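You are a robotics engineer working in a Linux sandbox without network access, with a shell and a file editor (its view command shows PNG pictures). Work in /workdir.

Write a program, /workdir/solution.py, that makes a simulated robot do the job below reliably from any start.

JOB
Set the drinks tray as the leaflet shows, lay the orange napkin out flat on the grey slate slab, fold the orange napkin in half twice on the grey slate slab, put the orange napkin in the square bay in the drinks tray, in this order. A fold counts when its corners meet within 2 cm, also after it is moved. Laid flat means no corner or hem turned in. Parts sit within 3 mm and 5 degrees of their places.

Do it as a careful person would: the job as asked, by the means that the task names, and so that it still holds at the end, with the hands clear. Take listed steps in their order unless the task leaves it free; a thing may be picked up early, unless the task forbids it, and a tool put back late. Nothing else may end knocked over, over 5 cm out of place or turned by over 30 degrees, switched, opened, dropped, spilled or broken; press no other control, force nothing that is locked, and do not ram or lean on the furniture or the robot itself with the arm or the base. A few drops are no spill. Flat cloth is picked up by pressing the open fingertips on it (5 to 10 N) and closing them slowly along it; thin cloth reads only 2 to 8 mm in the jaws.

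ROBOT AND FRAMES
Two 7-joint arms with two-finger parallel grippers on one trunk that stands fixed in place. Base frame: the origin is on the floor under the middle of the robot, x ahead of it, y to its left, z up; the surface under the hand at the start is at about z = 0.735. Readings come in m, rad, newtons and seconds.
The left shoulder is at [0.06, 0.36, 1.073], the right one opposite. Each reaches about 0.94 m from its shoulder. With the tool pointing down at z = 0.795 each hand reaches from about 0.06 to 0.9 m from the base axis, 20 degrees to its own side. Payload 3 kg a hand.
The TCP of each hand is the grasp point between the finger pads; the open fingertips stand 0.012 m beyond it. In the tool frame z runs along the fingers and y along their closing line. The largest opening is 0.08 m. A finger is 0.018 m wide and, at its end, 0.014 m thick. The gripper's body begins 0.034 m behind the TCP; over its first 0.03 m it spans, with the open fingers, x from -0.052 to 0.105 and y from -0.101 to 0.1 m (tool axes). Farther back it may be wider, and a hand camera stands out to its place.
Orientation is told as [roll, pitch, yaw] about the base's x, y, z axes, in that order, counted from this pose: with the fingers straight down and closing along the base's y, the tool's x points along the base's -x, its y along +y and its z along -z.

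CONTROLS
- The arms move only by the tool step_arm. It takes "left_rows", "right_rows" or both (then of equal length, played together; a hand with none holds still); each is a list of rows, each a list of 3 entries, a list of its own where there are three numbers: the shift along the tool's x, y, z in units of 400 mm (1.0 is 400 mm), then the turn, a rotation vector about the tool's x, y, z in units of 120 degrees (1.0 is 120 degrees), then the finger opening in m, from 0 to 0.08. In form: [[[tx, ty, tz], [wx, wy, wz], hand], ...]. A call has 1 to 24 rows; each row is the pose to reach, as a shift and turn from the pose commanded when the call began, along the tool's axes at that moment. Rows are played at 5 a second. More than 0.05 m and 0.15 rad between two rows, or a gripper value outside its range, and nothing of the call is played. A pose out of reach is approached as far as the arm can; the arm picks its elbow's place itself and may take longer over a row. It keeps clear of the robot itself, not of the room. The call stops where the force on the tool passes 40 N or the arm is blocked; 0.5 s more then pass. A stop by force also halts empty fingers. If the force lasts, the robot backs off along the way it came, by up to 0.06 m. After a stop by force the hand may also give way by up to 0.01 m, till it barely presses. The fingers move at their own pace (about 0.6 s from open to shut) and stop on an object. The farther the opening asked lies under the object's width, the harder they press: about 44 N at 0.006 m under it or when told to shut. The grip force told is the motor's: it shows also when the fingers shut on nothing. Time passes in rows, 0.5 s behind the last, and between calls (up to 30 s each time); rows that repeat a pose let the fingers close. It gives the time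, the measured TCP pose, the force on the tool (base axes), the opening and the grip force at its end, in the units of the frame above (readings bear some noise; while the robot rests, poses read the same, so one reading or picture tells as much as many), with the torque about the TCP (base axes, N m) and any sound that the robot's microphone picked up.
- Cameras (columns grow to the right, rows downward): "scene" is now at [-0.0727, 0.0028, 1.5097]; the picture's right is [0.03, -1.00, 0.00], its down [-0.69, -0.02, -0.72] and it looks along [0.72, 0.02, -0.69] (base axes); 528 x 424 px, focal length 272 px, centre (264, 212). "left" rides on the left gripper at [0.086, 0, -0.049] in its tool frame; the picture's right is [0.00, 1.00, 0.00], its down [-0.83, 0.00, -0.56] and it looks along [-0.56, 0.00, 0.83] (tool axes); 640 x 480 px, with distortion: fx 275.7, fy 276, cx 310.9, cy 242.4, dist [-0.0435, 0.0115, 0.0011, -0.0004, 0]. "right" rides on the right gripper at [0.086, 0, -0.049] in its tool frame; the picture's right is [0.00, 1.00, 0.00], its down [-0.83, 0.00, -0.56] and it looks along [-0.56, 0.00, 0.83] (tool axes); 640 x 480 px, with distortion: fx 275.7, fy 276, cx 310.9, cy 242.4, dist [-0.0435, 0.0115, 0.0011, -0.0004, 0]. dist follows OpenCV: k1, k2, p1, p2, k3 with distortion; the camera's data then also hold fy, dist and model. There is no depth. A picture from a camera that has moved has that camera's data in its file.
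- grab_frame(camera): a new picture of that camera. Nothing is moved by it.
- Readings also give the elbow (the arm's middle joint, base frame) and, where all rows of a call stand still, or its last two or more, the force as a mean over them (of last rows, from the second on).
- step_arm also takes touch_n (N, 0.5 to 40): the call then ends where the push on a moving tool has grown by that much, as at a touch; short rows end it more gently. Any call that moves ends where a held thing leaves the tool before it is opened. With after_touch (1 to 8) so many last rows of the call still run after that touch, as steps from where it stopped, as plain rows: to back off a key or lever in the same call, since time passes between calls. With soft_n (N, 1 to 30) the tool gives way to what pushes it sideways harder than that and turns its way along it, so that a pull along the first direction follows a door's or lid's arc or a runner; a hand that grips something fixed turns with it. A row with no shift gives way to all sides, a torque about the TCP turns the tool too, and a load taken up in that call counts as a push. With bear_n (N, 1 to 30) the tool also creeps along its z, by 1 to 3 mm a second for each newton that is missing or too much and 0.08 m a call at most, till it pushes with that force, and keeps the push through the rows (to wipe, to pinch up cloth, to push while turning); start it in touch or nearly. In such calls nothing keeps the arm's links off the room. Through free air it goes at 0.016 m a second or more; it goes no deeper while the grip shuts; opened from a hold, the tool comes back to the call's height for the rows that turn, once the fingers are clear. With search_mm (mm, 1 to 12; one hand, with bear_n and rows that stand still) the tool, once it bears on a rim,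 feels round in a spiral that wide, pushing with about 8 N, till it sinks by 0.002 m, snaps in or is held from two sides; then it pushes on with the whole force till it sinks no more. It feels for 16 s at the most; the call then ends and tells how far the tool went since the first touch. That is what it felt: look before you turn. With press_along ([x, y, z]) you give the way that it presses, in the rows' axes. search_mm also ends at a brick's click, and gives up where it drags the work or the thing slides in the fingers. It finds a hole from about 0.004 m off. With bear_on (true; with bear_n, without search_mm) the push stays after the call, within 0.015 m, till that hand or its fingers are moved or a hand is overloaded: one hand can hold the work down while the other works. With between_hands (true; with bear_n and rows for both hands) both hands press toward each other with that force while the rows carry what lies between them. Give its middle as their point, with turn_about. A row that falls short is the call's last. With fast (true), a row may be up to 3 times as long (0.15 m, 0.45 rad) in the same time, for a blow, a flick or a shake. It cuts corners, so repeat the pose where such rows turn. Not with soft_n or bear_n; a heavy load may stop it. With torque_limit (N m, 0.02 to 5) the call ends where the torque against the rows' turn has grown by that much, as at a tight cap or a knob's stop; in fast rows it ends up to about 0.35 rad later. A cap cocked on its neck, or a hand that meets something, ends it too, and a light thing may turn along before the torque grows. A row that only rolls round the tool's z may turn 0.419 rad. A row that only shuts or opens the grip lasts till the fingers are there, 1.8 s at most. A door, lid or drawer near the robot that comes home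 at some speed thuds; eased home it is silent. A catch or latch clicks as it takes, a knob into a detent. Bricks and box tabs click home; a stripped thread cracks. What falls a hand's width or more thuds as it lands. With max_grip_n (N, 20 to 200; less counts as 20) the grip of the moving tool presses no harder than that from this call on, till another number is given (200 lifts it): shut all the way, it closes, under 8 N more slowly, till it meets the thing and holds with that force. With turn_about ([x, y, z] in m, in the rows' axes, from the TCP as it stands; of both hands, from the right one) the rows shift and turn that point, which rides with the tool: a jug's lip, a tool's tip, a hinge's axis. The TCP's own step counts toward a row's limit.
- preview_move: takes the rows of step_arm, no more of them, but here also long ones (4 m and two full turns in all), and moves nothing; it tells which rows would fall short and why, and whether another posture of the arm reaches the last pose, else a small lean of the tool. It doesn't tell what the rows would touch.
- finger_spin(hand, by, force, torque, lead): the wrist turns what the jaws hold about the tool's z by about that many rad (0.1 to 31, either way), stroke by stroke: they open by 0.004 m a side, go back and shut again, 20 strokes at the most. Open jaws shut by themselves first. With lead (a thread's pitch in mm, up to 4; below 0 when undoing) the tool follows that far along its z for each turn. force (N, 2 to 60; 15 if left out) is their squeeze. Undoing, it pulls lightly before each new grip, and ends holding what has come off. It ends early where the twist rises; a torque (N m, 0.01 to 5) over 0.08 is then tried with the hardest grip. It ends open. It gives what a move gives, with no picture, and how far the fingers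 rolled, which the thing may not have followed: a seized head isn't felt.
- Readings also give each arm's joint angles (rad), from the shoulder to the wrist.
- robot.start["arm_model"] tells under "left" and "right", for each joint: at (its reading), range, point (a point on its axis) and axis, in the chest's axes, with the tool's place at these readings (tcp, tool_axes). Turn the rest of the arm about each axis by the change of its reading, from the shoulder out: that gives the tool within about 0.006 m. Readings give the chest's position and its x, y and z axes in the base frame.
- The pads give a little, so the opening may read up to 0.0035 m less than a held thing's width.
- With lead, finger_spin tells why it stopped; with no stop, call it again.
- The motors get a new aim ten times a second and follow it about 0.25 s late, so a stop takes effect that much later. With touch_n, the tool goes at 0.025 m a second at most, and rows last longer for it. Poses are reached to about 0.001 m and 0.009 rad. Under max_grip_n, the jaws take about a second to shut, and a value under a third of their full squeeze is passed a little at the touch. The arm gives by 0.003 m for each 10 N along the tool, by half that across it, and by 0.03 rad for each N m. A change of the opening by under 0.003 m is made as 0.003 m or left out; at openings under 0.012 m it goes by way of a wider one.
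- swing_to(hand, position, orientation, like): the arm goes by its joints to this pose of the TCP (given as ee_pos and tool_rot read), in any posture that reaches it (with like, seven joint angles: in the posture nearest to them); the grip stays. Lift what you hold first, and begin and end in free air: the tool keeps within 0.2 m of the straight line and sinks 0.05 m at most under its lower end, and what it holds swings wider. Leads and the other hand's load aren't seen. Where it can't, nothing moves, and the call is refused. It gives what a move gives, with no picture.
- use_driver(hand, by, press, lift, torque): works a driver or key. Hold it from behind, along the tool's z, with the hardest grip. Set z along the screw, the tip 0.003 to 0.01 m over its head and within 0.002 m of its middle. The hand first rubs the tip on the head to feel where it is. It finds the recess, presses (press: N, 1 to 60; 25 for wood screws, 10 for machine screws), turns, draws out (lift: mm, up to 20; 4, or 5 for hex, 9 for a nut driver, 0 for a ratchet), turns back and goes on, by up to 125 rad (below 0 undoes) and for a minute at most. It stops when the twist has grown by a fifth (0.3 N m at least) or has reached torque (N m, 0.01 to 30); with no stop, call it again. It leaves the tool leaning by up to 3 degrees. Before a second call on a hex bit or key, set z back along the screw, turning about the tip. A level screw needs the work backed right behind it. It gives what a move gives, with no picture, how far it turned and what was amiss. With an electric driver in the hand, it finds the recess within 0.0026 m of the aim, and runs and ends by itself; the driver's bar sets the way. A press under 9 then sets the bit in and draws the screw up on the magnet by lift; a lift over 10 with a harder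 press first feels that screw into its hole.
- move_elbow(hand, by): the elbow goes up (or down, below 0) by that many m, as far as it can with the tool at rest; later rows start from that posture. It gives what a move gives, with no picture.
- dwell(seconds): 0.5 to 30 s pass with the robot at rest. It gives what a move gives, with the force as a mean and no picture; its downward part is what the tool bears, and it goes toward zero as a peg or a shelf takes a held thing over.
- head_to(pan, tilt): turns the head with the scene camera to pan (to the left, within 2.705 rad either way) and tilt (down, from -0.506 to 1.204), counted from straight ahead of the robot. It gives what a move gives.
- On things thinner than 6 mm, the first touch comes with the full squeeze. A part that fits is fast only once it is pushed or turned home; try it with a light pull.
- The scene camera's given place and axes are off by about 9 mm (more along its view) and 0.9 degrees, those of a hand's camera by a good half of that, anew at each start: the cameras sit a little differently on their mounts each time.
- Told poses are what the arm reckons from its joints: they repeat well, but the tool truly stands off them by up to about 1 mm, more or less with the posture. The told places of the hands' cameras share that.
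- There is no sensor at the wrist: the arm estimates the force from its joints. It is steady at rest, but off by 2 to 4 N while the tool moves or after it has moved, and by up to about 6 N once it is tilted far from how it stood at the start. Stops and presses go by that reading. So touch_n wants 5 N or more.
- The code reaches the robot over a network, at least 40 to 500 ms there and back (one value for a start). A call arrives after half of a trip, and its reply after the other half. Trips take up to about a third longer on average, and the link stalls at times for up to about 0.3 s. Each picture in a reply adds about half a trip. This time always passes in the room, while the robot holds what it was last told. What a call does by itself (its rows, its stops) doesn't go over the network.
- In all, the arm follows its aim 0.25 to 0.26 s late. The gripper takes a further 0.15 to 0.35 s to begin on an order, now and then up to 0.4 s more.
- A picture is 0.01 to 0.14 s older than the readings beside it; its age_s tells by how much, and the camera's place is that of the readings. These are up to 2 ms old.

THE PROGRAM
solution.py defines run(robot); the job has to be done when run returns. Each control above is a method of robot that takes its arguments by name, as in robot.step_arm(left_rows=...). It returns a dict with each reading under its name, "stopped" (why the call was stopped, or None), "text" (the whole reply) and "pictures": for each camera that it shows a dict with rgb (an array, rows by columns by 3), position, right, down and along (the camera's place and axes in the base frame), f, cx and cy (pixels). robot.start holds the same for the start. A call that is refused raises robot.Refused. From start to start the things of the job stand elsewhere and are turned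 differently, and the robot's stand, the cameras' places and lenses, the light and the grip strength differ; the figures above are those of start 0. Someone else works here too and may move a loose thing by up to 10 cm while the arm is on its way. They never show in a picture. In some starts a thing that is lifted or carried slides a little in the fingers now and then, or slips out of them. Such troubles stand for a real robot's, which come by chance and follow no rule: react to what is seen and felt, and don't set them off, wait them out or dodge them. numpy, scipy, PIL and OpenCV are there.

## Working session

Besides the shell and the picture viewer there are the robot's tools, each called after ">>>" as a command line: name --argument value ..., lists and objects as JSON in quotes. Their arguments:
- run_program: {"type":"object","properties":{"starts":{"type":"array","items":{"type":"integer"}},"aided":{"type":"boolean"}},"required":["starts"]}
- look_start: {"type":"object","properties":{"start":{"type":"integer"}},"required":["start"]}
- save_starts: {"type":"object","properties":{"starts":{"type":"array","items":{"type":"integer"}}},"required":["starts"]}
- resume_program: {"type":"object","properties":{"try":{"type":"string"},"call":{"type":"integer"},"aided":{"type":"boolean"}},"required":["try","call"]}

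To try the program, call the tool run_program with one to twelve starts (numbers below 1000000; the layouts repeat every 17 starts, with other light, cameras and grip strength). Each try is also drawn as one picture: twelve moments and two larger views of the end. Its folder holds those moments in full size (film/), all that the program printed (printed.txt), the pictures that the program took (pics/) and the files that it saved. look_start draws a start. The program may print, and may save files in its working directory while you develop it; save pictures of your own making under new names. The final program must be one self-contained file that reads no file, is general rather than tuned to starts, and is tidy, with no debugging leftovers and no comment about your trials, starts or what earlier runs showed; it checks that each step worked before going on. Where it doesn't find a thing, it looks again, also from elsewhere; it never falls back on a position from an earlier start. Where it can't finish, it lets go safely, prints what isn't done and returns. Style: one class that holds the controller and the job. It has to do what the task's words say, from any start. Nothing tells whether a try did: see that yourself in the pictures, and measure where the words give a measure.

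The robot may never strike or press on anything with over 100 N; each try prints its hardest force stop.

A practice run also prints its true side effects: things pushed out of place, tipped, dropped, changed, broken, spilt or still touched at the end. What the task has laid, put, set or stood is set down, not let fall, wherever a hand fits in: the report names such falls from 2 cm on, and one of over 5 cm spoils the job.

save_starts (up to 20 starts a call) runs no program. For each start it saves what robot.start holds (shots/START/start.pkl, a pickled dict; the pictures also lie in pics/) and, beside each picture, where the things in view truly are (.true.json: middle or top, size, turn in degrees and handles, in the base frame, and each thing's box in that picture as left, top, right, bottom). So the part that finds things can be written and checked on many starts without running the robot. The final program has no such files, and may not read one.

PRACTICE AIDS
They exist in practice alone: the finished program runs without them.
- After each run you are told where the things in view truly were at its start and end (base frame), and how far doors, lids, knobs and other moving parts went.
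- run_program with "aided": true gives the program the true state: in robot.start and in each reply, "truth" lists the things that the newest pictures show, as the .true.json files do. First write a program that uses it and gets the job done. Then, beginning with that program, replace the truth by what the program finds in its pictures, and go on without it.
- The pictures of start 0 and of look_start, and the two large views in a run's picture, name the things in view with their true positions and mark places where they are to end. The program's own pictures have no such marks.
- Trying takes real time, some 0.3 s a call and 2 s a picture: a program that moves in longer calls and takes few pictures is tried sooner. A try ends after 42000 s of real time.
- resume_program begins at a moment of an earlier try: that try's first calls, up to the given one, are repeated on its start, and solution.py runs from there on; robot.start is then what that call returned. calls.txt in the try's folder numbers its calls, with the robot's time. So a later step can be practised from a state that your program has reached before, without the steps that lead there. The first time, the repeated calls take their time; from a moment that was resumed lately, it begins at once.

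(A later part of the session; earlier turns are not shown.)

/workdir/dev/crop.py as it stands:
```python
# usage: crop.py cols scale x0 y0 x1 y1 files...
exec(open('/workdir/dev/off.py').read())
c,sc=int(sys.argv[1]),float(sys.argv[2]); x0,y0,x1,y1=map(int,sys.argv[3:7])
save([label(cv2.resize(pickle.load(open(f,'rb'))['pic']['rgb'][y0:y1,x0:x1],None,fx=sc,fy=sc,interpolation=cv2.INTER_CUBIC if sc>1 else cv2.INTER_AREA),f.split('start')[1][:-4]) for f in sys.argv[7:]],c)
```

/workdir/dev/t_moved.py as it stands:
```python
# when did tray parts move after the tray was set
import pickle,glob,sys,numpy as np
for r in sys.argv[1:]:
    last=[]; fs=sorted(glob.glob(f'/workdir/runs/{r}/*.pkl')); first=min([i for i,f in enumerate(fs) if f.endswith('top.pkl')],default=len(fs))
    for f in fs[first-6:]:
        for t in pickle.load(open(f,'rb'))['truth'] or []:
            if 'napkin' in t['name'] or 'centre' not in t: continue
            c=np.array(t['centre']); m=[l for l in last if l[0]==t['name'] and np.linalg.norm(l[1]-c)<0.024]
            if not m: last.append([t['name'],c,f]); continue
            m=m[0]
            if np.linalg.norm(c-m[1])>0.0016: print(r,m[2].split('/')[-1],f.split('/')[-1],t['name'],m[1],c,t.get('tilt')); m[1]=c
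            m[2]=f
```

>>> run_program --starts '[82,83,84,85,86,87,88,89,90,91,92,93]' --aided true

```text
start 82: the program ran to its end; ended at 944 s after 408 calls; force stops 0; side effects: orange napkin on the floor; picture: runs/038_start82/film.png
truly, at the start (base frame, m): walnut drinks tray middle [0.793, -0.068, 0.746], turned -86.0 degrees; walnut wine decanter middle [0.918, -0.332, 0.799], turned 164.0 degrees; amber glass stopper middle [0.844, -0.331, 0.753], turned 90.0 degrees; green liqueur glass middle [0.604, 0.103, 0.762], turned -145.0 degrees; green liqueur glass middle [0.636, -0.005, 0.762], turned 97.0 degrees; green liqueur glass middle [0.538, 0.013, 0.762], turned 127.0 degrees; green liqueur glass middle [0.634, -0.094, 0.762], turned 107.0 degrees; green liqueur glass middle [0.577, -0.184, 0.762], turned 81.0 degrees; green liqueur glass middle [0.563, -0.09, 0.762], turned -43.0 degrees; yellow olive pot middle [0.655, -0.33, 0.759], turned -96.0 degrees; yellow pot lid middle [0.566, -0.291, 0.75], turned -46.0 degrees; orange napkin middle [0.68, 0.356, 0.753], its own corners [[0.709, 0.403, 0.736], [0.736, 0.315, 0.746], [0.737, 0.331, 0.743], [0.625, 0.449, 0.736]], 27% lying open; grey slate slab top [0.72, 0.313, 0.735], turned 0.0 degrees; square bay in the drinks tray top [0.786, 0.026, 0.743], turned -86.0 degrees; wooden stopper ring middle [0.738, -0.342, 0.743], turned -90.0 degrees
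truly, at the end (base frame, m): walnut drinks tray middle [0.792, -0.068, 0.746], turned -86.0 degrees; walnut wine decanter middle [0.842, -0.1, 0.807], turned 158.0 degrees; amber glass stopper middle [0.842, -0.101, 0.874], turned 107.0 degrees; green liqueur glass middle [0.868, -0.226, 0.77], turned -128.0 degrees; green liqueur glass middle [0.739, -0.235, 0.77], turned 135.0 degrees; green liqueur glass middle [0.799, -0.175, 0.77], turned 127.0 degrees; green liqueur glass middle [0.737, -0.178, 0.77], turned 113.0 degrees; green liqueur glass middle [0.864, -0.17, 0.77], turned 81.0 degrees; green liqueur glass middle [0.803, -0.231, 0.77], turned -21.0 degrees; yellow olive pot middle [0.745, -0.109, 0.767], turned -97.0 degrees; yellow pot lid middle [0.746, -0.109, 0.799], turned -39.0 degrees; orange napkin middle [0.506, 0.286, 0.007], its own corners [[0.562, 0.43, 0.005], [0.618, 0.219, 0.001], [0.459, 0.13, 0.001], [0.422, 0.368, 0.001]], 54% lying open; grey slate slab top [0.72, 0.313, 0.735], turned 0.0 degrees; square bay in the drinks tray top [0.786, 0.026, 0.743], turned -86.0 degrees; small round cheese middle [0.58, 0.742, 0.756], turned 120.0 degrees; green roof middle [0.645, 0.597, 0.759], turned -90.0 degrees

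start 83: the program ran to its end; ended at 1166 s after 508 calls; force stops 0; side effects: none; picture: runs/038_start83/film.png
truly, at the start (base frame, m): walnut drinks tray middle [0.781, -0.096, 0.746], turned -87.0 degrees; walnut wine decanter middle [0.86, -0.349, 0.799], turned -13.0 degrees; amber glass stopper middle [0.753, -0.334, 0.754], turned -82.0 degrees; green liqueur glass middle [0.55, 0.077, 0.762], turned 142.0 degrees; green liqueur glass middle [0.624, -0.284, 0.762], turned 11.0 degrees; green liqueur glass middle [0.561, -0.024, 0.762], turned -105.0 degrees; green liqueur glass middle [0.577, -0.103, 0.762], turned 87.0 degrees; green liqueur glass middle [0.558, -0.167, 0.762], turned -171.0 degrees; green liqueur glass middle [0.555, -0.288, 0.762], turned -122.0 degrees; yellow olive pot middle [0.666, -0.362, 0.759], turned -89.0 degrees; yellow pot lid middle [0.569, -0.383, 0.75], turned 128.0 degrees; orange napkin middle [0.693, 0.332, 0.75], its own corners [[0.708, 0.388, 0.736], [0.747, 0.304, 0.738], [0.74, 0.32, 0.769], [0.608, 0.416, 0.736]], 32% lying open; grey slate slab top [0.72, 0.313, 0.735], turned 0.0 degrees; square bay in the drinks tray top [0.776, -0.001, 0.743], turned -87.0 degrees; wooden stopper ring middle [0.753, -0.334, 0.743], turned -82.0 degrees
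truly, at the end (base frame, m): walnut drinks tray middle [0.78, -0.096, 0.746], turned -87.0 degrees; walnut wine decanter middle [0.827, -0.13, 0.807], turned -13.0 degrees; amber glass stopper middle [0.827, -0.13, 0.874], turned -11.0 degrees; green liqueur glass middle [0.852, -0.256, 0.77], turned 156.0 degrees; green liqueur glass middle [0.787, -0.259, 0.77], turned 11.0 degrees; green liqueur glass middle [0.72, -0.206, 0.77], turned -143.0 degrees; green liqueur glass middle [0.723, -0.262, 0.77], turned 87.0 degrees; green liqueur glass middle [0.784, -0.203, 0.77], turned -179.0 degrees; green liqueur glass middle [0.849, -0.199, 0.77], turned -92.0 degrees; yellow olive pot middle [0.732, -0.135, 0.767], turned -117.0 degrees; yellow pot lid middle [0.732, -0.135, 0.799], turned 121.0 degrees; orange napkin middle [0.765, -0.007, 0.746], its own corners [[0.705, -0.071, 0.744], [0.701, -0.07, 0.75], [0.699, -0.062, 0.75], [0.703, -0.064, 0.751]], 27% lying open; grey slate slab top [0.72, 0.313, 0.735], turned 0.0 degrees; square bay in the drinks tray top [0.776, -0.001, 0.743], turned -87.0 degrees; small round cheese middle [0.58, 0.742, 0.756], turned 120.0 degrees; green roof middle [0.645, 0.597, 0.759], turned -90.0 degrees

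start 84: the program ran to its end; ended at 1336 s after 502 calls; force stops 0; side effects: orange napkin on the floor; picture: runs/038_start84/film.png
truly, at the start (base frame, m): walnut drinks tray middle [0.787, -0.064, 0.746], turned -86.0 degrees; walnut wine decanter middle [0.815, -0.323, 0.799], turned -10.0 degrees; amber glass stopper middle [0.85, -0.394, 0.753], turned 45.0 degrees; green liqueur glass middle [0.595, 0.117, 0.762], turned -90.0 degrees; green liqueur glass middle [0.606, 0.052, 0.762], turned 85.0 degrees; green liqueur glass middle [0.618, -0.01, 0.762], turned 125.0 degrees; green liqueur glass middle [0.583, -0.085, 0.762], turned -84.0 degrees; green liqueur glass middle [0.624, -0.2, 0.762], turned 56.0 degrees; green liqueur glass middle [0.56, -0.296, 0.762], turned -47.0 degrees; yellow olive pot middle [0.662, -0.349, 0.759], turned -81.0 degrees; yellow pot lid middle [0.577, -0.382, 0.75], turned -60.0 degrees; orange napkin middle [0.665, 0.297, 0.751], its own corners [[0.682, 0.332, 0.736], [0.73, 0.276, 0.747], [0.708, 0.279, 0.769], [0.584, 0.379, 0.736]], 30% lying open; grey slate slab top [0.72, 0.313, 0.735], turned 0.0 degrees; square bay in the drinks tray top [0.781, 0.031, 0.743], turned -86.0 degrees; wooden stopper ring middle [0.738, -0.342, 0.743], turned -90.0 degrees; brass acorn cap middle [0.785, 0.515, 0.747], turned -90.0 degrees
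truly, at the end (base frame, m): walnut drinks tray middle [0.786, -0.064, 0.746], turned -86.0 degrees; walnut wine decanter middle [0.835, -0.097, 0.807], turned 5.0 degrees; amber glass stopper middle [0.835, -0.097, 0.875], turned 59.0 degrees; green liqueur glass middle [0.861, -0.223, 0.77], turned -75.0 degrees; green liqueur glass middle [0.728, -0.174, 0.77], turned 48.0 degrees; green liqueur glass middle [0.732, -0.23, 0.77], turned 94.0 degrees; green liqueur glass middle [0.795, -0.226, 0.77], turned -92.0 degrees; green liqueur glass middle [0.792, -0.171, 0.77], turned 55.0 degrees; green liqueur glass middle [0.857, -0.165, 0.77], turned -43.0 degrees; yellow olive pot middle [0.739, -0.104, 0.767], turned -59.0 degrees; yellow pot lid middle [0.74, -0.104, 0.799], turned -60.0 degrees; orange napkin middle [0.507, 0.297, 0.01], its own corners [[0.426, 0.212, 0.001], [0.517, 0.232, 0.014], [0.565, 0.38, 0.001], [0.478, 0.39, 0.022]], 36% lying open; grey slate slab top [0.72, 0.313, 0.735], turned 0.0 degrees; square bay in the drinks tray top [0.78, 0.031, 0.743], turned -86.0 degrees; small round cheese middle [0.58, 0.742, 0.756], turned 120.0 degrees; green roof middle [0.645, 0.597, 0.759], turned -90.0 degrees

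start 85: the program ran to its end; ended at 1027 s after 439 calls; force stops 0; side effects: none; picture: runs/038_start85/film.png
truly, at the start (base frame, m): walnut drinks tray middle [0.782, -0.018, 0.746], turned 80.0 degrees; walnut wine decanter middle [0.858, -0.311, 0.799], turned -165.0 degrees; amber glass stopper middle [0.745, -0.262, 0.753], turned -100.0 degrees; green liqueur glass middle [0.532, -0.031, 0.762], turned 97.0 degrees; green liqueur glass middle [0.566, 0.134, 0.762], turned 172.0 degrees; green liqueur glass middle [0.595, -0.088, 0.762], turned -99.0 degrees; green liqueur glass middle [0.598, -0.011, 0.762], turned 92.0 degrees; green liqueur glass middle [0.544, -0.296, 0.762], turned -6.0 degrees; green liqueur glass middle [0.606, -0.21, 0.762], turned -73.0 degrees; yellow olive pot middle [0.63, -0.286, 0.759], turned 2.0 degrees; yellow pot lid middle [0.574, -0.374, 0.75], turned -114.0 degrees; orange napkin middle [0.7, 0.343, 0.751], its own corners [[0.73, 0.403, 0.736], [0.717, 0.276, 0.736], [0.732, 0.311, 0.766], [0.619, 0.429, 0.736]], 31% lying open; grey slate slab top [0.72, 0.313, 0.735], turned 0.0 degrees; square bay in the drinks tray top [0.765, -0.111, 0.743], turned 80.0 degrees; wooden stopper ring middle [0.738, -0.342, 0.743], turned -90.0 degrees
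truly, at the end (base frame, m): walnut drinks tray middle [0.777, -0.02, 0.746], turned 80.0 degrees; walnut wine decanter middle [0.738, 0.024, 0.807], turned 179.0 degrees; amber glass stopper middle [0.737, 0.024, 0.875], turned -39.0 degrees; green liqueur glass middle [0.859, 0.073, 0.77], turned 95.0 degrees; green liqueur glass middle [0.796, 0.085, 0.77], turned 142.0 degrees; green liqueur glass middle [0.869, 0.128, 0.77], turned -118.0 degrees; green liqueur glass middle [0.806, 0.14, 0.77], turned 70.0 degrees; green liqueur glass middle [0.743, 0.15, 0.77], turned 37.0 degrees; green liqueur glass middle [0.733, 0.096, 0.77], turned -14.0 degrees; yellow olive pot middle [0.832, 0.007, 0.767], turned 46.0 degrees; yellow pot lid middle [0.831, 0.007, 0.799], turned 173.0 degrees; orange napkin middle [0.746, -0.117, 0.746], its own corners [[0.671, -0.168, 0.744], [0.667, -0.165, 0.744], [0.668, -0.154, 0.75], [0.672, -0.163, 0.747]], 27% lying open; grey slate slab top [0.72, 0.313, 0.735], turned 0.0 degrees; square bay in the drinks tray top [0.76, -0.114, 0.743], turned 80.0 degrees; small round cheese middle [0.58, 0.742, 0.756], turned 120.0 degrees; green roof middle [0.645, 0.597, 0.759], turned -90.0 degrees

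start 86: the program ran to its end; ended at 1420 s after 605 calls; force stops 0; side effects: none; picture: runs/038_start86/film.png
truly, at the start (base frame, m): walnut drinks tray middle [0.784, -0.059, 0.746], turned -89.0 degrees; walnut wine decanter middle [0.973, -0.33, 0.799], turned -107.0 degrees; amber glass stopper middle [0.834, -0.371, 0.754], turned -84.0 degrees; green liqueur glass middle [0.594, 0.109, 0.762], turned 97.0 degrees; green liqueur glass middle [0.589, 0.049, 0.762], turned -99.0 degrees; green liqueur glass middle [0.61, -0.146, 0.762], turned -162.0 degrees; green liqueur glass middle [0.573, -0.317, 0.762], turned 8.0 degrees; green liqueur glass middle [0.806, -0.31, 0.762], turned 171.0 degrees; green liqueur glass middle [0.562, -0.227, 0.762], turned -165.0 degrees; yellow olive pot middle [0.56, -0.058, 0.759], turned 144.0 degrees; yellow pot lid middle [0.657, -0.32, 0.75], turned -22.0 degrees; orange napkin middle [0.666, 0.261, 0.752], its own corners [[0.658, 0.32, 0.736], [0.726, 0.219, 0.736], [0.704, 0.271, 0.776], [0.581, 0.305, 0.735]], 28% lying open; grey slate slab top [0.72, 0.313, 0.735], turned 0.0 degrees; square bay in the drinks tray top [0.782, 0.036, 0.743], turned -89.0 degrees; wooden stopper ring middle [0.834, -0.371, 0.743], turned -84.0 degrees; brass acorn cap middle [0.785, 0.515, 0.747], turned -90.0 degrees
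truly, at the end (base frame, m): walnut drinks tray middle [0.784, -0.059, 0.746], turned -89.0 degrees; walnut wine decanter middle [0.831, -0.094, 0.807], turned -115.0 degrees; amber glass stopper middle [0.831, -0.094, 0.875], turned 179.0 degrees; green liqueur glass middle [0.849, -0.22, 0.77], turned 120.0 degrees; green liqueur glass middle [0.721, -0.167, 0.77], turned -144.0 degrees; green liqueur glass middle [0.786, -0.221, 0.77], turned -177.0 degrees; green liqueur glass middle [0.849, -0.165, 0.77], turned 15.0 degrees; green liqueur glass middle [0.722, -0.222, 0.77], turned 165.0 degrees; green liqueur glass middle [0.784, -0.166, 0.77], turned -165.0 degrees; yellow olive pot middle [0.734, -0.096, 0.767], turned 107.0 degrees; yellow pot lid middle [0.734, -0.096, 0.799], turned 8.0 degrees; orange napkin middle [0.768, 0.03, 0.748], its own corners [[0.694, -0.013, 0.748], [0.711, -0.022, 0.76], [0.701, -0.028, 0.75], [0.703, -0.018, 0.75]], 26% lying open; grey slate slab top [0.72, 0.313, 0.735], turned 0.0 degrees; square bay in the drinks tray top [0.782, 0.036, 0.743], turned -89.0 degrees; small round cheese middle [0.58, 0.742, 0.756], turned 120.0 degrees; green roof middle [0.645, 0.597, 0.759], turned -90.0 degrees

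start 87: the program ran to its end; ended at 994 s after 427 calls; force stops 0; side effects: none; picture: runs/038_start87/film.png
truly, at the start (base frame, m): walnut drinks tray middle [0.768, -0.121, 0.746], turned 89.0 degrees; walnut wine decanter middle [0.834, -0.383, 0.799], turned -37.0 degrees; amber glass stopper middle [0.655, -0.351, 0.753], turned 99.0 degrees; green liqueur glass middle [0.524, -0.009, 0.762], turned -158.0 degrees; green liqueur glass middle [0.607, -0.051, 0.762], turned -98.0 degrees; green liqueur glass middle [0.612, -0.175, 0.762], turned 101.0 degrees; green liqueur glass middle [0.569, 0.068, 0.762], turned -89.0 degrees; green liqueur glass middle [0.612, -0.257, 0.762], turned -163.0 degrees; green liqueur glass middle [0.525, -0.321, 0.762], turned -138.0 degrees; yellow olive pot middle [0.654, -0.425, 0.759], turned -81.0 degrees; yellow pot lid middle [0.567, -0.409, 0.75], turned -79.0 degrees; orange napkin middle [0.711, 0.222, 0.752], its own corners [[0.747, 0.256, 0.736], [0.753, 0.17, 0.764], [0.749, 0.187, 0.766], [0.68, 0.33, 0.736]], 30% lying open; grey slate slab top [0.72, 0.263, 0.735], turned 0.0 degrees; square bay in the drinks tray top [0.766, -0.216, 0.743], turned 89.0 degrees; wooden stopper ring middle [0.738, -0.392, 0.743], turned -90.0 degrees; brass acorn cap middle [0.785, 0.465, 0.747], turned -90.0 degrees
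truly, at the end (base frame, m): walnut drinks tray middle [0.767, -0.122, 0.746], turned 89.0 degrees; walnut wine decanter middle [0.722, -0.086, 0.807], turned -11.0 degrees; amber glass stopper middle [0.722, -0.085, 0.875], turned 87.0 degrees; green liqueur glass middle [0.77, -0.015, 0.77], turned -128.0 degrees; green liqueur glass middle [0.769, 0.041, 0.77], turned -90.0 degrees; green liqueur glass middle [0.705, -0.015, 0.77], turned 94.0 degrees; green liqueur glass middle [0.834, 0.04, 0.77], turned -72.0 degrees; green liqueur glass middle [0.706, 0.041, 0.77], turned 108.0 degrees; green liqueur glass middle [0.834, -0.017, 0.77], turned -129.0 degrees; yellow olive pot middle [0.818, -0.086, 0.767], turned -59.0 degrees; yellow pot lid middle [0.818, -0.086, 0.799], turned -56.0 degrees; orange napkin middle [0.756, -0.229, 0.748], its own corners [[0.687, -0.272, 0.754], [0.688, -0.28, 0.753], [0.688, -0.274, 0.747], [0.693, -0.279, 0.754]], 25% lying open; grey slate slab top [0.72, 0.263, 0.735], turned 0.0 degrees; square bay in the drinks tray top [0.765, -0.217, 0.743], turned 89.0 degrees; small round cheese middle [0.58, 0.692, 0.756], turned 120.0 degrees; green roof middle [0.645, 0.547, 0.759], turned -90.0 degrees

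start 88: the program ran to its end; ended at 651 s after 298 calls; force stops 0; side effects: orange napkin on the floor; picture: runs/038_start88/film.png
truly, at the start (base frame, m): walnut drinks tray middle [0.796, -0.043, 0.746], turned -87.0 degrees; walnut wine decanter middle [0.932, -0.327, 0.799], turned 167.0 degrees; amber glass stopper middle [0.736, -0.292, 0.754], turned -81.0 degrees; green liqueur glass middle [0.637, 0.107, 0.762], turned -52.0 degrees; green liqueur glass middle [0.574, -0.005, 0.762], turned -92.0 degrees; green liqueur glass middle [0.61, -0.161, 0.762], turned 88.0 degrees; green liqueur glass middle [0.629, -0.069, 0.762], turned -168.0 degrees; green liqueur glass middle [0.54, -0.11, 0.762], turned 18.0 degrees; green liqueur glass middle [0.652, -0.307, 0.762], turned -118.0 degrees; yellow olive pot middle [0.819, -0.303, 0.759], turned 5.0 degrees; yellow pot lid middle [0.563, -0.26, 0.75], turned -92.0 degrees; orange napkin middle [0.712, 0.366, 0.751], its own corners [[0.708, 0.426, 0.736], [0.778, 0.365, 0.736], [0.714, 0.301, 0.736], [0.622, 0.434, 0.736]], 33% lying open; grey slate slab top [0.72, 0.313, 0.735], turned 0.0 degrees; square bay in the drinks tray top [0.791, 0.052, 0.743], turned -87.0 degrees; wooden stopper ring middle [0.736, -0.292, 0.743], turned -81.0 degrees
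truly, at the end (base frame, m): walnut drinks tray middle [0.796, -0.043, 0.746], turned -87.0 degrees; walnut wine decanter middle [0.844, -0.077, 0.807], turned 161.0 degrees; amber glass stopper middle [0.844, -0.076, 0.875], turned -51.0 degrees; green liqueur glass middle [0.74, -0.209, 0.77], turned -20.0 degrees; green liqueur glass middle [0.868, -0.202, 0.77], turned -68.0 degrees; green liqueur glass middle [0.801, -0.15, 0.77], turned 59.0 degrees; green liqueur glass middle [0.737, -0.153, 0.77], turned -159.0 degrees; green liqueur glass middle [0.804, -0.206, 0.77], turned 2.0 degrees; green liqueur glass middle [0.866, -0.146, 0.77], turned -100.0 degrees; yellow olive pot middle [0.748, -0.082, 0.767], turned -2.0 degrees; yellow pot lid middle [0.748, -0.083, 0.799], turned -145.0 degrees; orange napkin middle [0.492, 0.284, 0.008], its own corners [[0.53, 0.183, 0.019], [0.492, 0.184, 0.003], [0.417, 0.351, 0.013], [0.552, 0.417, 0.001]], 50% lying open; grey slate slab top [0.72, 0.313, 0.735], turned 0.0 degrees; square bay in the drinks tray top [0.79, 0.052, 0.743], turned -87.0 degrees; small round cheese middle [0.58, 0.742, 0.756], turned 120.0 degrees; green roof middle [0.645, 0.597, 0.759], turned -90.0 degrees

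start 89: the program ran to its end; ended at 1149 s after 509 calls; force stops 0; side effects: none; picture: runs/038_start89/film.png
truly, at the start (base frame, m): walnut drinks tray middle [0.787, -0.091, 0.746], turned -95.0 degrees; walnut wine decanter middle [0.877, -0.354, 0.799], turned -11.0 degrees; amber glass stopper middle [0.614, -0.13, 0.753], turned 113.0 degrees; green liqueur glass middle [0.559, 0.097, 0.762], turned -105.0 degrees; green liqueur glass middle [0.621, 0.028, 0.762], turned 128.0 degrees; green liqueur glass middle [0.628, -0.059, 0.762], turned 58.0 degrees; green liqueur glass middle [0.547, -0.119, 0.762], turned 57.0 degrees; green liqueur glass middle [0.622, -0.281, 0.762], turned 0.0 degrees; green liqueur glass middle [0.628, -0.203, 0.762], turned -123.0 degrees; yellow olive pot middle [0.668, -0.357, 0.759], turned -78.0 degrees; yellow pot lid middle [0.577, -0.367, 0.75], turned 25.0 degrees; orange napkin middle [0.728, 0.286, 0.75], its own corners [[0.766, 0.341, 0.736], [0.786, 0.238, 0.736], [0.677, 0.166, 0.736], [0.679, 0.39, 0.737]], 40% lying open; grey slate slab top [0.72, 0.313, 0.735], turned 0.0 degrees; square bay in the drinks tray top [0.795, 0.003, 0.743], turned -95.0 degrees; wooden stopper ring middle [0.738, -0.342, 0.743], turned -90.0 degrees; brass acorn cap middle [0.785, 0.515, 0.747], turned -90.0 degrees
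truly, at the end (base frame, m): walnut drinks tray middle [0.787, -0.091, 0.746], turned -95.0 degrees; walnut wine decanter middle [0.831, -0.131, 0.807], turned -21.0 degrees; amber glass stopper middle [0.831, -0.132, 0.875], turned -132.0 degrees; green liqueur glass middle [0.838, -0.259, 0.77], turned -135.0 degrees; green liqueur glass middle [0.775, -0.254, 0.77], turned 91.0 degrees; green liqueur glass middle [0.711, -0.249, 0.77], turned 5.0 degrees; green liqueur glass middle [0.778, -0.198, 0.77], turned 27.0 degrees; green liqueur glass middle [0.841, -0.203, 0.77], turned 8.0 degrees; green liqueur glass middle [0.714, -0.193, 0.77], turned -109.0 degrees; yellow olive pot middle [0.735, -0.124, 0.767], turned -108.0 degrees; yellow pot lid middle [0.734, -0.124, 0.799], turned 48.0 degrees; orange napkin middle [0.786, -0.005, 0.746], its own corners [[0.712, -0.046, 0.752], [0.716, -0.049, 0.752], [0.712, -0.058, 0.744], [0.721, -0.055, 0.744]], 27% lying open; grey slate slab top [0.72, 0.313, 0.735], turned 0.0 degrees; square bay in the drinks tray top [0.795, 0.003, 0.743], turned -95.0 degrees; small round cheese middle [0.58, 0.742, 0.756], turned 120.0 degrees; green roof middle [0.645, 0.597, 0.759], turned -90.0 degrees

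start 90: the program ran to its end; ended at 1124 s after 503 calls; force stops 0; side effects: none; picture: runs/038_start90/film.png
truly, at the start (base frame, m): walnut drinks tray middle [0.797, 0.003, 0.746], turned 90.0 degrees; walnut wine decanter middle [0.843, -0.369, 0.799], turned 52.0 degrees; amber glass stopper middle [0.926, -0.279, 0.753], turned -37.0 degrees; green liqueur glass middle [0.557, 0.003, 0.762], turned -32.0 degrees; green liqueur glass middle [0.633, 0.037, 0.762], turned 76.0 degrees; green liqueur glass middle [0.766, -0.281, 0.762], turned 75.0 degrees; green liqueur glass middle [0.621, -0.059, 0.762], turned 174.0 degrees; green liqueur glass middle [0.601, -0.139, 0.762], turned -96.0 degrees; green liqueur glass middle [0.623, -0.248, 0.762], turned -113.0 degrees; yellow olive pot middle [0.664, -0.352, 0.759], turned -106.0 degrees; yellow pot lid middle [0.571, -0.369, 0.75], turned -63.0 degrees; orange napkin middle [0.715, 0.344, 0.754], its own corners [[0.753, 0.38, 0.736], [0.753, 0.28, 0.75], [0.736, 0.302, 0.783], [0.684, 0.44, 0.738]], 25% lying open; square bay in the drinks tray top [0.798, -0.092, 0.743], turned 90.0 degrees; wooden stopper ring middle [0.738, -0.342, 0.743], turned -90.0 degrees; brass acorn cap middle [0.785, 0.515, 0.747], turned -90.0 degrees; green roof middle [0.645, 0.597, 0.759], turned -90.0 degrees
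truly, at the end (base frame, m): walnut drinks tray middle [0.797, 0.003, 0.746], turned 90.0 degrees; walnut wine decanter middle [0.751, 0.038, 0.807], turned 45.0 degrees; amber glass stopper middle [0.751, 0.039, 0.875], turned -36.0 degrees; green liqueur glass middle [0.86, 0.167, 0.77], turned -54.0 degrees; green liqueur glass middle [0.795, 0.166, 0.77], turned 60.0 degrees; green liqueur glass middle [0.733, 0.164, 0.77], turned 75.0 degrees; green liqueur glass middle [0.797, 0.11, 0.77], turned 136.0 degrees; green liqueur glass middle [0.86, 0.11, 0.77], turned -119.0 degrees; green liqueur glass middle [0.733, 0.108, 0.77], turned -105.0 degrees; yellow olive pot middle [0.847, 0.04, 0.767], turned -81.0 degrees; yellow pot lid middle [0.847, 0.04, 0.799], turned -40.0 degrees; orange napkin middle [0.793, -0.099, 0.746], its own corners [[0.721, -0.151, 0.748], [0.722, -0.154, 0.744], [0.727, -0.155, 0.744], [0.728, -0.151, 0.757]], 26% lying open; grey slate slab top [0.72, 0.313, 0.735], turned 0.0 degrees; square bay in the drinks tray top [0.798, -0.092, 0.743], turned 90.0 degrees; small round cheese middle [0.58, 0.742, 0.756], turned 120.0 degrees; green roof middle [0.645, 0.597, 0.759], turned -90.0 degrees

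start 91: the program ran to its end; ended at 1146 s after 487 calls; force stops 0; side effects: none; picture: runs/038_start91/film.png
truly, at the start (base frame, m): walnut drinks tray middle [0.784, 0.026, 0.746], turned 84.0 degrees; walnut wine decanter middle [0.866, -0.254, 0.799], turned -49.0 degrees; amber glass stopper middle [0.676, -0.226, 0.754], turned -113.0 degrees; green liqueur glass middle [0.597, 0.161, 0.762], turned -55.0 degrees; green liqueur glass middle [0.536, 0.058, 0.762], turned -69.0 degrees; green liqueur glass middle [0.607, 0.055, 0.762], turned 174.0 degrees; green liqueur glass middle [0.568, -0.043, 0.762], turned 148.0 degrees; green liqueur glass middle [0.613, -0.131, 0.762], turned -89.0 degrees; green liqueur glass middle [0.587, -0.191, 0.762], turned -71.0 degrees; yellow olive pot middle [0.658, -0.309, 0.759], turned -86.0 degrees; yellow pot lid middle [0.573, -0.287, 0.75], turned -155.0 degrees; orange napkin middle [0.657, 0.37, 0.75], its own corners [[0.692, 0.431, 0.736], [0.697, 0.324, 0.75], [0.679, 0.343, 0.788], [0.585, 0.461, 0.736]], 33% lying open; grey slate slab top [0.72, 0.363, 0.735], turned 0.0 degrees; square bay in the drinks tray top [0.774, -0.069, 0.743], turned 84.0 degrees; wooden stopper ring middle [0.676, -0.226, 0.743], turned -113.0 degrees; brass acorn cap middle [0.785, 0.565, 0.747], turned -90.0 degrees
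truly, at the end (base frame, m): walnut drinks tray middle [0.784, 0.026, 0.746], turned 84.0 degrees; walnut wine decanter middle [0.744, 0.066, 0.807], turned -42.0 degrees; amber glass stopper middle [0.744, 0.066, 0.875], turned -76.0 degrees; green liqueur glass middle [0.733, 0.138, 0.77], turned -38.0 degrees; green liqueur glass middle [0.738, 0.195, 0.77], turned -54.0 degrees; green liqueur glass middle [0.802, 0.188, 0.77], turned 150.0 degrees; green liqueur glass middle [0.797, 0.132, 0.77], turned 111.0 degrees; green liqueur glass middle [0.866, 0.18, 0.77], turned -97.0 degrees; green liqueur glass middle [0.86, 0.125, 0.77], turned -82.0 degrees; yellow olive pot middle [0.838, 0.057, 0.767], turned -94.0 degrees; yellow pot lid middle [0.837, 0.056, 0.799], turned -170.0 degrees; orange napkin middle [0.77, -0.074, 0.75], its own corners [[0.691, -0.113, 0.746], [0.699, -0.126, 0.754], [0.692, -0.106, 0.745], [0.694, -0.115, 0.748]], 26% lying open; grey slate slab top [0.72, 0.363, 0.735], turned 0.0 degrees; square bay in the drinks tray top [0.774, -0.069, 0.743], turned 84.0 degrees; green roof middle [0.645, 0.647, 0.759], turned -90.0 degrees; small round cheese middle [0.58, 0.792, 0.756], turned 120.0 degrees

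start 92: the program ran to its end; ended at 943 s after 411 calls; force stops 0; side effects: none; picture: runs/038_start92/film.png
truly, at the start (base frame, m): walnut drinks tray middle [0.796, -0.062, 0.746], turned -95.0 degrees; walnut wine decanter middle [0.809, -0.423, 0.799], turned 0.0 degrees; amber glass stopper middle [0.839, -0.353, 0.753], turned 96.0 degrees; green liqueur glass middle [0.626, -0.166, 0.762], turned 102.0 degrees; green liqueur glass middle [0.645, -0.313, 0.762], turned 56.0 degrees; green liqueur glass middle [0.619, 0.042, 0.762], turned -50.0 degrees; green liqueur glass middle [0.562, -0.064, 0.762], turned 146.0 degrees; green liqueur glass middle [0.558, -0.181, 0.762], turned -93.0 degrees; green liqueur glass middle [0.556, -0.262, 0.762], turned 139.0 degrees; yellow olive pot middle [0.721, -0.313, 0.759], turned -95.0 degrees; yellow pot lid middle [0.602, -0.403, 0.75], turned 170.0 degrees; orange napkin middle [0.685, 0.235, 0.756], its own corners [[0.687, 0.289, 0.736], [0.732, 0.204, 0.742], [0.737, 0.234, 0.766], [0.595, 0.302, 0.736]], 26% lying open; square bay in the drinks tray top [0.805, 0.033, 0.743], turned -95.0 degrees
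truly, at the end (base frame, m): walnut drinks tray middle [0.796, -0.062, 0.746], turned -95.0 degrees; walnut wine decanter middle [0.84, -0.103, 0.807], turned 24.0 degrees; amber glass stopper middle [0.839, -0.103, 0.874], turned 110.0 degrees; green liqueur glass middle [0.717, -0.218, 0.77], turned 103.0 degrees; green liqueur glass middle [0.845, -0.23, 0.77], turned 56.0 degrees; green liqueur glass middle [0.722, -0.162, 0.77], turned -88.0 degrees; green liqueur glass middle [0.781, -0.224, 0.77], turned 111.0 degrees; green liqueur glass middle [0.786, -0.168, 0.77], turned -94.0 degrees; green liqueur glass middle [0.85, -0.174, 0.77], turned 163.0 degrees; yellow olive pot middle [0.743, -0.094, 0.767], turned -95.0 degrees; yellow pot lid middle [0.742, -0.094, 0.799], turned 163.0 degrees; orange napkin middle [0.794, 0.024, 0.746], its own corners [[0.722, -0.027, 0.744], [0.718, -0.031, 0.745], [0.716, -0.015, 0.745], [0.722, -0.02, 0.747]], 27% lying open; grey slate slab top [0.72, 0.263, 0.735], turned 0.0 degrees; square bay in the drinks tray top [0.805, 0.032, 0.743], turned -95.0 degrees; small round cheese middle [0.58, 0.692, 0.756], turned 120.0 degrees; green roof middle [0.645, 0.547, 0.759], turned -90.0 degrees

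start 93: the program ran to its end; ended at 701 s after 304 calls; force stops 0; side effects: none; picture: runs/038_start93/film.png
truly, at the start (base frame, m): walnut drinks tray middle [0.793, 0.004, 0.746], turned -88.0 degrees; walnut wine decanter middle [0.907, -0.344, 0.799], turned 169.0 degrees; amber glass stopper middle [0.617, -0.217, 0.753], turned -92.0 degrees; green liqueur glass middle [0.596, 0.097, 0.762], turned -56.0 degrees; green liqueur glass middle [0.628, -0.077, 0.762], turned 160.0 degrees; green liqueur glass middle [0.526, 0.054, 0.762], turned 71.0 degrees; green liqueur glass middle [0.555, -0.261, 0.762], turned -85.0 degrees; green liqueur glass middle [0.55, -0.09, 0.762], turned 7.0 degrees; green liqueur glass middle [0.602, 0.004, 0.762], turned -50.0 degrees; yellow olive pot middle [0.771, -0.268, 0.759], turned -87.0 degrees; yellow pot lid middle [0.692, -0.273, 0.75], turned 161.0 degrees; orange napkin middle [0.647, 0.312, 0.752], its own corners [[0.67, 0.363, 0.736], [0.694, 0.277, 0.736], [0.654, 0.297, 0.772], [0.587, 0.408, 0.736]], 33% lying open; grey slate slab top [0.72, 0.313, 0.735], turned 0.0 degrees; square bay in the drinks tray top [0.789, 0.099, 0.743], turned -88.0 degrees
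truly, at the end (base frame, m): walnut drinks tray middle [0.793, 0.004, 0.746], turned -88.0 degrees; walnut wine decanter middle [0.841, -0.03, 0.807], turned -176.0 degrees; amber glass stopper middle [0.841, -0.03, 0.874], turned 5.0 degrees; green liqueur glass middle [0.798, -0.158, 0.77], turned -79.0 degrees; green liqueur glass middle [0.796, -0.102, 0.77], turned 151.0 degrees; green liqueur glass middle [0.733, -0.105, 0.77], turned 11.0 degrees; green liqueur glass middle [0.86, -0.1, 0.77], turned -98.0 degrees; green liqueur glass middle [0.863, -0.156, 0.77], turned 11.0 degrees; green liqueur glass middle [0.734, -0.161, 0.77], turned -109.0 degrees; yellow olive pot middle [0.745, -0.034, 0.767], turned -96.0 degrees; yellow pot lid middle [0.744, -0.034, 0.799], turned 161.0 degrees; orange napkin middle [0.642, 0.373, 0.742], its own corners [[0.582, 0.497, 0.738], [0.695, 0.348, 0.736], [0.691, 0.204, 0.74], [0.558, 0.303, 0.737]], 46% lying open; grey slate slab top [0.72, 0.313, 0.735], turned 0.0 degrees; square bay in the drinks tray top [0.789, 0.099, 0.743], turned -88.0 degrees; small round cheese middle [0.58, 0.742, 0.756], turned 120.0 degrees; green roof middle [0.645, 0.597, 0.759], turned -90.0 degrees
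```

```bash
cd /workdir; python3 dev/lp.py 038_start82 038_start84 038_start88 038_start93 | cut -c1-330
```

```text
== 038_start82INIT [0.540 0.147 0.9    0.479] [0.720 0.316] 445.0 
81:0.27 0001 OPEN p2.1 p1.9 S334 p1.9 LAY_ S235 
88:0.75 1111 DRAW 
89:0.98 1101 TAKE p2.2 p2.1 LAY_ S236 
93:0.78 1111 DRAW 
94:0.98 1101 TAKE p2.2 p2.1 LAY_ S236 
98:0.78 1111 DRAW 
99:0.98 1101 OPEN p2.1 p2.1 S240 p1.9 LAY_ S236 
106:0.54 
107:0.54 
108:0.54 Not done: lay the napkin out flat, fold the napkin twice, put the napkin in the bay (the napkin is nowhere within reach) END 
== 038_start84INIT [0.541 0.145 0.9    0.477] [0.720 0.317 ] 644.3 
100:0.3 0001 OPEN p2.4 p1.8 S307 p1.8 LAY_ S232 
107:0.61 1111 DRAW 
108:0.8 0111 OPEN p2.0 p2.2 S292 p1.6 LAY_ S233 
115:0.57 1111 DRAW 
116:0.8 1111 DRAW 
117:0.81 1111 DRAW 
118:0.81 1111 DRAW 
119:0.8 1111 OPEN p2.0 p10.4 S280 MIS pinch_corner>corner_below>corner_below 
125:0.54 0001 OPEN p2.2 p2.2 S274 p2.2 LAY_ S236 
132:0.36 
133:0.36 
134:0.36 Not done: lay the napkin out flat, fold the napkin twice, put the napkin in the bay (the napkin is nowhere within reach) END 
== 038_start88INIT [0.539 0.144 0.898  0.476] [0.718 0.326] 473.2 
82:0.33 0001 OPEN p2.4 p1.9 S279 p1.0 LAY_ S236 
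89:0.5 
90:0.5 
91:0.5 Not done: lay the napkin out flat, fold the napkin twice, put the napkin in the bay (the napkin is nowhere within reach) END 
== 038_start93INIT [0.538 0.147 0.896  0.479] [0.717 0.351] 521.8 
84:0.33 0101 DRAW 
85:0.39 0101 OPEN p2.5 MIS right trail 
87:0.4 1000 DRAW 
88:0.46 1001 OPEN p3.1 p0.0 CRASH solution.py", line 2005, in f print('DO',name,s.n,s.state['time_s']); return getattr(XP,name)(s,*a,**k) ~~~~~~~~~~~~~~~~^^^^^^^^^^ File "solution.py", line 1561, in open_out self.pinch_corner("right", tip.point, tip.ways[0]) ~~~~~~~~~~~~~~~~~^^^^^^^^^^^^^^^^^^^^^^^^^^^^^^^^^ File "solution.py", 
```

```bash
cd /workdir && tail -5 runs/038_start93/log.txt | cut -c1-200; python3 dev/lp.py 038_start{83,85,86,87,89,90,91,92} | tr '\n' ' ' | sed -E 's/== /\n/g; s/INIT \[[^]]*\] \[[^]]*\]//g; s/ 2[3-7][0-9] 2[3-7][0-9] 2[3-7][0-9] 2[3-7][0-9]//g; s/ +/ /g; s/1111 //g'; echo; python3 dev/t_moved.py 038_start{82,83,84,85,86,87,88,89,90,91,92} | grep -v -E "decanter|stopper|lid|pot" | cut -c1-130 | head -5
```

```text
  File "solution.py", line 1947, in pinch
    d=axes[:2,1]*s.opening[h]/2; s.mark(spot-d,spot+d)
      ~~~~^^^^^^
TypeError: 'NoneType' object is not subscriptable

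 
038_start83 500.9 93:0.32 0101 OPEN p2.4 p2.2 S296 p1.4 LAY_ S223 100:0.69 DRAW 101:0.96 0111 TAKE p2.4 p1.9 LAY_ S214 105:0.72 DRAW 106:0.96 0111 TAKE p2.2 p1.9 LAY_ S222 110:0.71 DRAW 111:0.96 FOLD DRAW 112:0.96 [248 250 260 260 352 367] 117:0.51 [ 6 9] TURN 120:0.5 [ 6 9] 121:0.5 [ 7 8] FOLD DRAW 122:0.5 1110 [ 8 9] 127:0.26 1101 [ 3 7 9 9 13 15] STOW TURN 129:0.27 [ 2 8 9 9 14 15] DRAW 130:0.26 [ 3 7 9 9 14 16] 1110 [ 5 6 7 8 10 12] END 
038_start85 528.6 85:0.31 0101 OPEN p2.0 p1.7 S323 p2.2 LAY_ S237 92:0.79 DRAW 93:0.97 FOLD DRAW 94:0.97 [260 260 263 265 365 376] 99:0.51 [ 4 11] TURN 102:0.51 [ 4 11] 103:0.51 [ 4 11] FOLD DRAW 104:0.5 [ 4 11] 109:0.27 1011 [ 2 7 8 9 14 15] STOW TURN 111:0.26 [ 3 7 7 9 13 15] 112:0.27 [ 2 6 8 9 13 15] DRAW 113:0.25 [ 5 7 11 15 16 19] 1110 [ 5 6 6 10 13 16] END 
038_start86 420.5 79:0.28 0001 OPEN p2.0 p1.2 S323 p2.0 LAY_ S230 86:0.76 1101 DRAW 87:0.96 FOLD DRAW 88:0.95 0111 [248 257 260 263 361 367] 93:0.51 [ 2 8] TURN 96:0.49 [ 1 8] 97:0.52 [ 1 8] FOLD DRAW 98:0.5 1110 [ 2 8] MIS left fold>go>arrival 102:0.26 OPEN p5.6 MIS right trail 104:0.25 OPEN p10.8 MIS right trail 106:0.28 OPEN p2.8 MIS right trail 108:0.27 1000 OPEN p10.4 p1.6 S338 p9.2 LAY_ S232 115:0.75 DRAW 116:0.97 FOLD DRAW 117:0.95 [239 253 254 255 349 359] 122:0.5 1001 [ 9 20] TURN 125:0.49 1100 [ 10 20] 126:0.49 1100 [ 9 20] FOLD DRAW 127:0.49 1100 [ 8 21] 132:0.27 1101 [ 8 12 17 17 20 27] STOW TURN 134:0.27 0111 [ 7 13 16 17 18 27] DRAW 135:0.27 [ 8 13 17 17 18 30] 0110 [10 10 13 15 17 23] END 
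038_start87 528.9 81:0.3 0010 OPEN p2.5 p1.7 S311 p1.7 LAY_ S225 88:0.75 DRAW 89:0.97 FOLD DRAW 90:0.96 [250 253 256 263 361 362] 95:0.49 1101 [ 5 11] TURN 98:0.5 [ 6 10] FOLD DRAW 99:0.5 [ 6 10] 104:0.27 1001 [ 5 7 8 8 8 11] STOW TURN 106:0.26 [ 5 7 8 9 9 12] DRAW 107:0.27 [ 6 7 8 8 9 11] 1110 [ 5 7 8 8 9 10] END 
038_start89 420.7 79:0.4 1010 OPEN p2.0 p0.0 p1.8 S271 MIS pinch_corner>corner_below>corner_below 86:0.36 0001 OPEN p1.8 MIS right trail 88:0.31 1100 OPEN p2.0 p2.0 S283 p2.0 LAY_ S236 95:0.62 DRAW 96:0.98 0111 TAKE p1.8 p2.0 LAY_ S230 100:0.79 DRAW 101:0.98 FOLD DRAW 102:0.96 [253 256 260 263 364 365] 107:0.51 [ 7 11] TURN 110:0.5 [ 7 10] 111:0.49 [ 7 11] FOLD DRAW 112:0.5 [ 10 11] 117:0.27 [ 5 13 15 15 18 20] STOW TURN 119:0.26 0111 [ 6 13 14 14 17 20] DRAW 120:0.27 [ 5 12 13 17 18 20] 0110 [ 5 9 11 13 14 15] END 
038_start90 633.4 101:0.25 0001 OPEN p1.7 !r(lost) p1.8 S294 p2.0 LAY_ S230 108:0.75 DRAW 109:0.98 FOLD DRAW 110:0.96 [259 260 261 261 366 371] 115:0.5 [ 3 4] TURN 118:0.5 [ 3 3] 119:0.5 [ 2 3] FOLD DRAW 120:0.49 [ 2 12] 125:0.26 [ 3 6 9 9 12 14] STOW TURN 127:0.26 [ 3 6 9 9 13 14] 128:0.27 [ 3 6 9 9 12 14] DRAW 129:0.26 [ 5 5 10 10 11 16] [ 5 5 8 11 14 15] END 
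038_start91 630.6 99:0.33 0111 OPEN p8.2 p2.0 S337 p2.0 LAY_ S235 106:0.71 DRAW 107:0.99 FOLD DRAW 108:0.97 [258 259 264 264 369 370] 113:0.49 [ 8 13] TURN 116:0.49 [ 8 13] 117:0.49 [ 8 13] FOLD DRAW 118:0.5 [ 7 13] 123:0.26 1101 [ 4 6 7 22 22 26] STOW TURN 125:0.26 0111 [ 4 6 8 18 22 23] 126:0.27 0111 [ 4 6 8 18 22 24] DRAW 127:0.26 [ 4 6 7 20 24 24] 0111 [ 4 7 10 13 17 23] END 
038_start92 437.2 78:0.26 0101 OPEN p2.5 p1.8 S322 p2.0 LAY_ S232 85:0.72 DRAW 86:0.96 FOLD DRAW 87:0.94 [252 258 261 262 355 374] 92:0.5 [ 4 10] TURN 95:0.49 [ 4 10] 96:0.49 [ 4 11] FOLD DRAW 97:0.51 1110 [ 4 9] 102:0.26 1011 [ 5 5 10 13 15 17] STOW TURN 104:0.27 [ 5 5 10 12 14 16] DRAW 105:0.26 [ 5 9 13 13 15 17] 1110 [ 6 8 8 12 13 16] END 
038_start90 117close.pkl 118top.pkl green liqueur glass [0.731 0.164 0.77 ] [0.733 0.164 0.77 ] 0
```

```bash
cd /workdir; sed -i 's/        d=axes\[:2,1\]\*s.opening\[h\]\/2; s.mark(spot-d,spot+d)/        if axes is not None: d=axes[:2,1]*s.opening[h]\/2; s.mark(spot-d,spot+d)/' dev/xp.py; grep -h -E "^SHOT [0-9]+ hang" runs/038_start{82,84,88}/log.txt | sed -E 's/, /,/g; s/top [0-9.]+//' | cut -c1-150; python3 dev/crop.py 6 1.25 20 40 250 300 runs/038_start82/{087,105}hang.pkl runs/038_start84/{106,114,131}hang.pkl runs/038_start88/088hang.pkl runs/037_start74/{103,110,119}hang.pkl runs/038_start89/094hang.pkl runs/037_start66/085hang.pkl runs/038_start90/107hang.pkl
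```

```text
SHOT 84 hang 504.0 open 0.38  [[691,367,164],[551,224,276],[628,393,119],[716,546,280]] sides [215. 229. 243. 239.]
SHOT 87 hang 542.4 open 0.08  [[646,209,38],[662,192,279],[660,452,278],[661,460,39]] sides [251. 242. 260. 239.]
SHOT 92 hang 630.4 open 0.09  [[649,196,37],[662,189,275],[659,450,277],[654,455,37]] sides [259. 238. 261. 240.]
SHOT 97 hang 725.5 open 0.09  [[652,194,37],[662,189,275],[660,451,278],[656,455,38]] sides [261. 238. 262. 240.]
SHOT 102 hang 852.2 open 0.24  [[740,424,269],[570,263,180],[530,218,140],[663,433,113]] sides [174. 250.  72. 254.]
SHOT 105 hang 891.0 open 0.17  [[651,345,60],[645,185,190],[671,247,156],[660,443,286]] sides [246. 206.  75. 235.]
SHOT 103 hang 713.9 open 0.24  [[636,376,118],[548,233,266],[645,431,179],[669,486,277]] sides [196. 224. 237. 115.]
SHOT 106 hang 760.8 open 0.1  [[661,448,286],[656,206,268],[718,309,81],[677,431,38]] sides [249. 243. 222. 136.]
SHOT 111 hang 884.3 open 0.26  [[615,404,157],[542,242,266],[622,325,119],[762,465,278]] sides [200. 208. 187. 254.]
SHOT 114 hang 926.0 open 0.12  [[661,443,289],[650,214,275],[726,257,99],[676,400,43]] sides [250. 230. 196. 162.]
SHOT 122 hang 1110.1 open 0.23  [[656,461,278],[626,412,222],[559,223,238],[613,305,146]] sides [209.  80. 201. 135.]
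SHOT 128 hang 1229.0 open 0.28  [[683,346,172],[567,252,270],[636,309,151],[666,513,270]] sides [194. 179. 149. 238.]
SHOT 131 hang 1278.2 open 0.24  [[686,324,91],[677,218,275],[591,285,138],[660,448,277]] sides [225. 213. 175. 225.]
SHOT 85 hang 551.1 open 0.23  [[599,313,138],[552,232,278],[705,397,189],[658,462,276]] sides [211. 168. 242. 118.]
SHOT 88 hang 597.5 open 0.2  [[609,302,132],[682,211,274],[680,330,71],[646,467,272]] sides [220. 184. 235. 246.]
```

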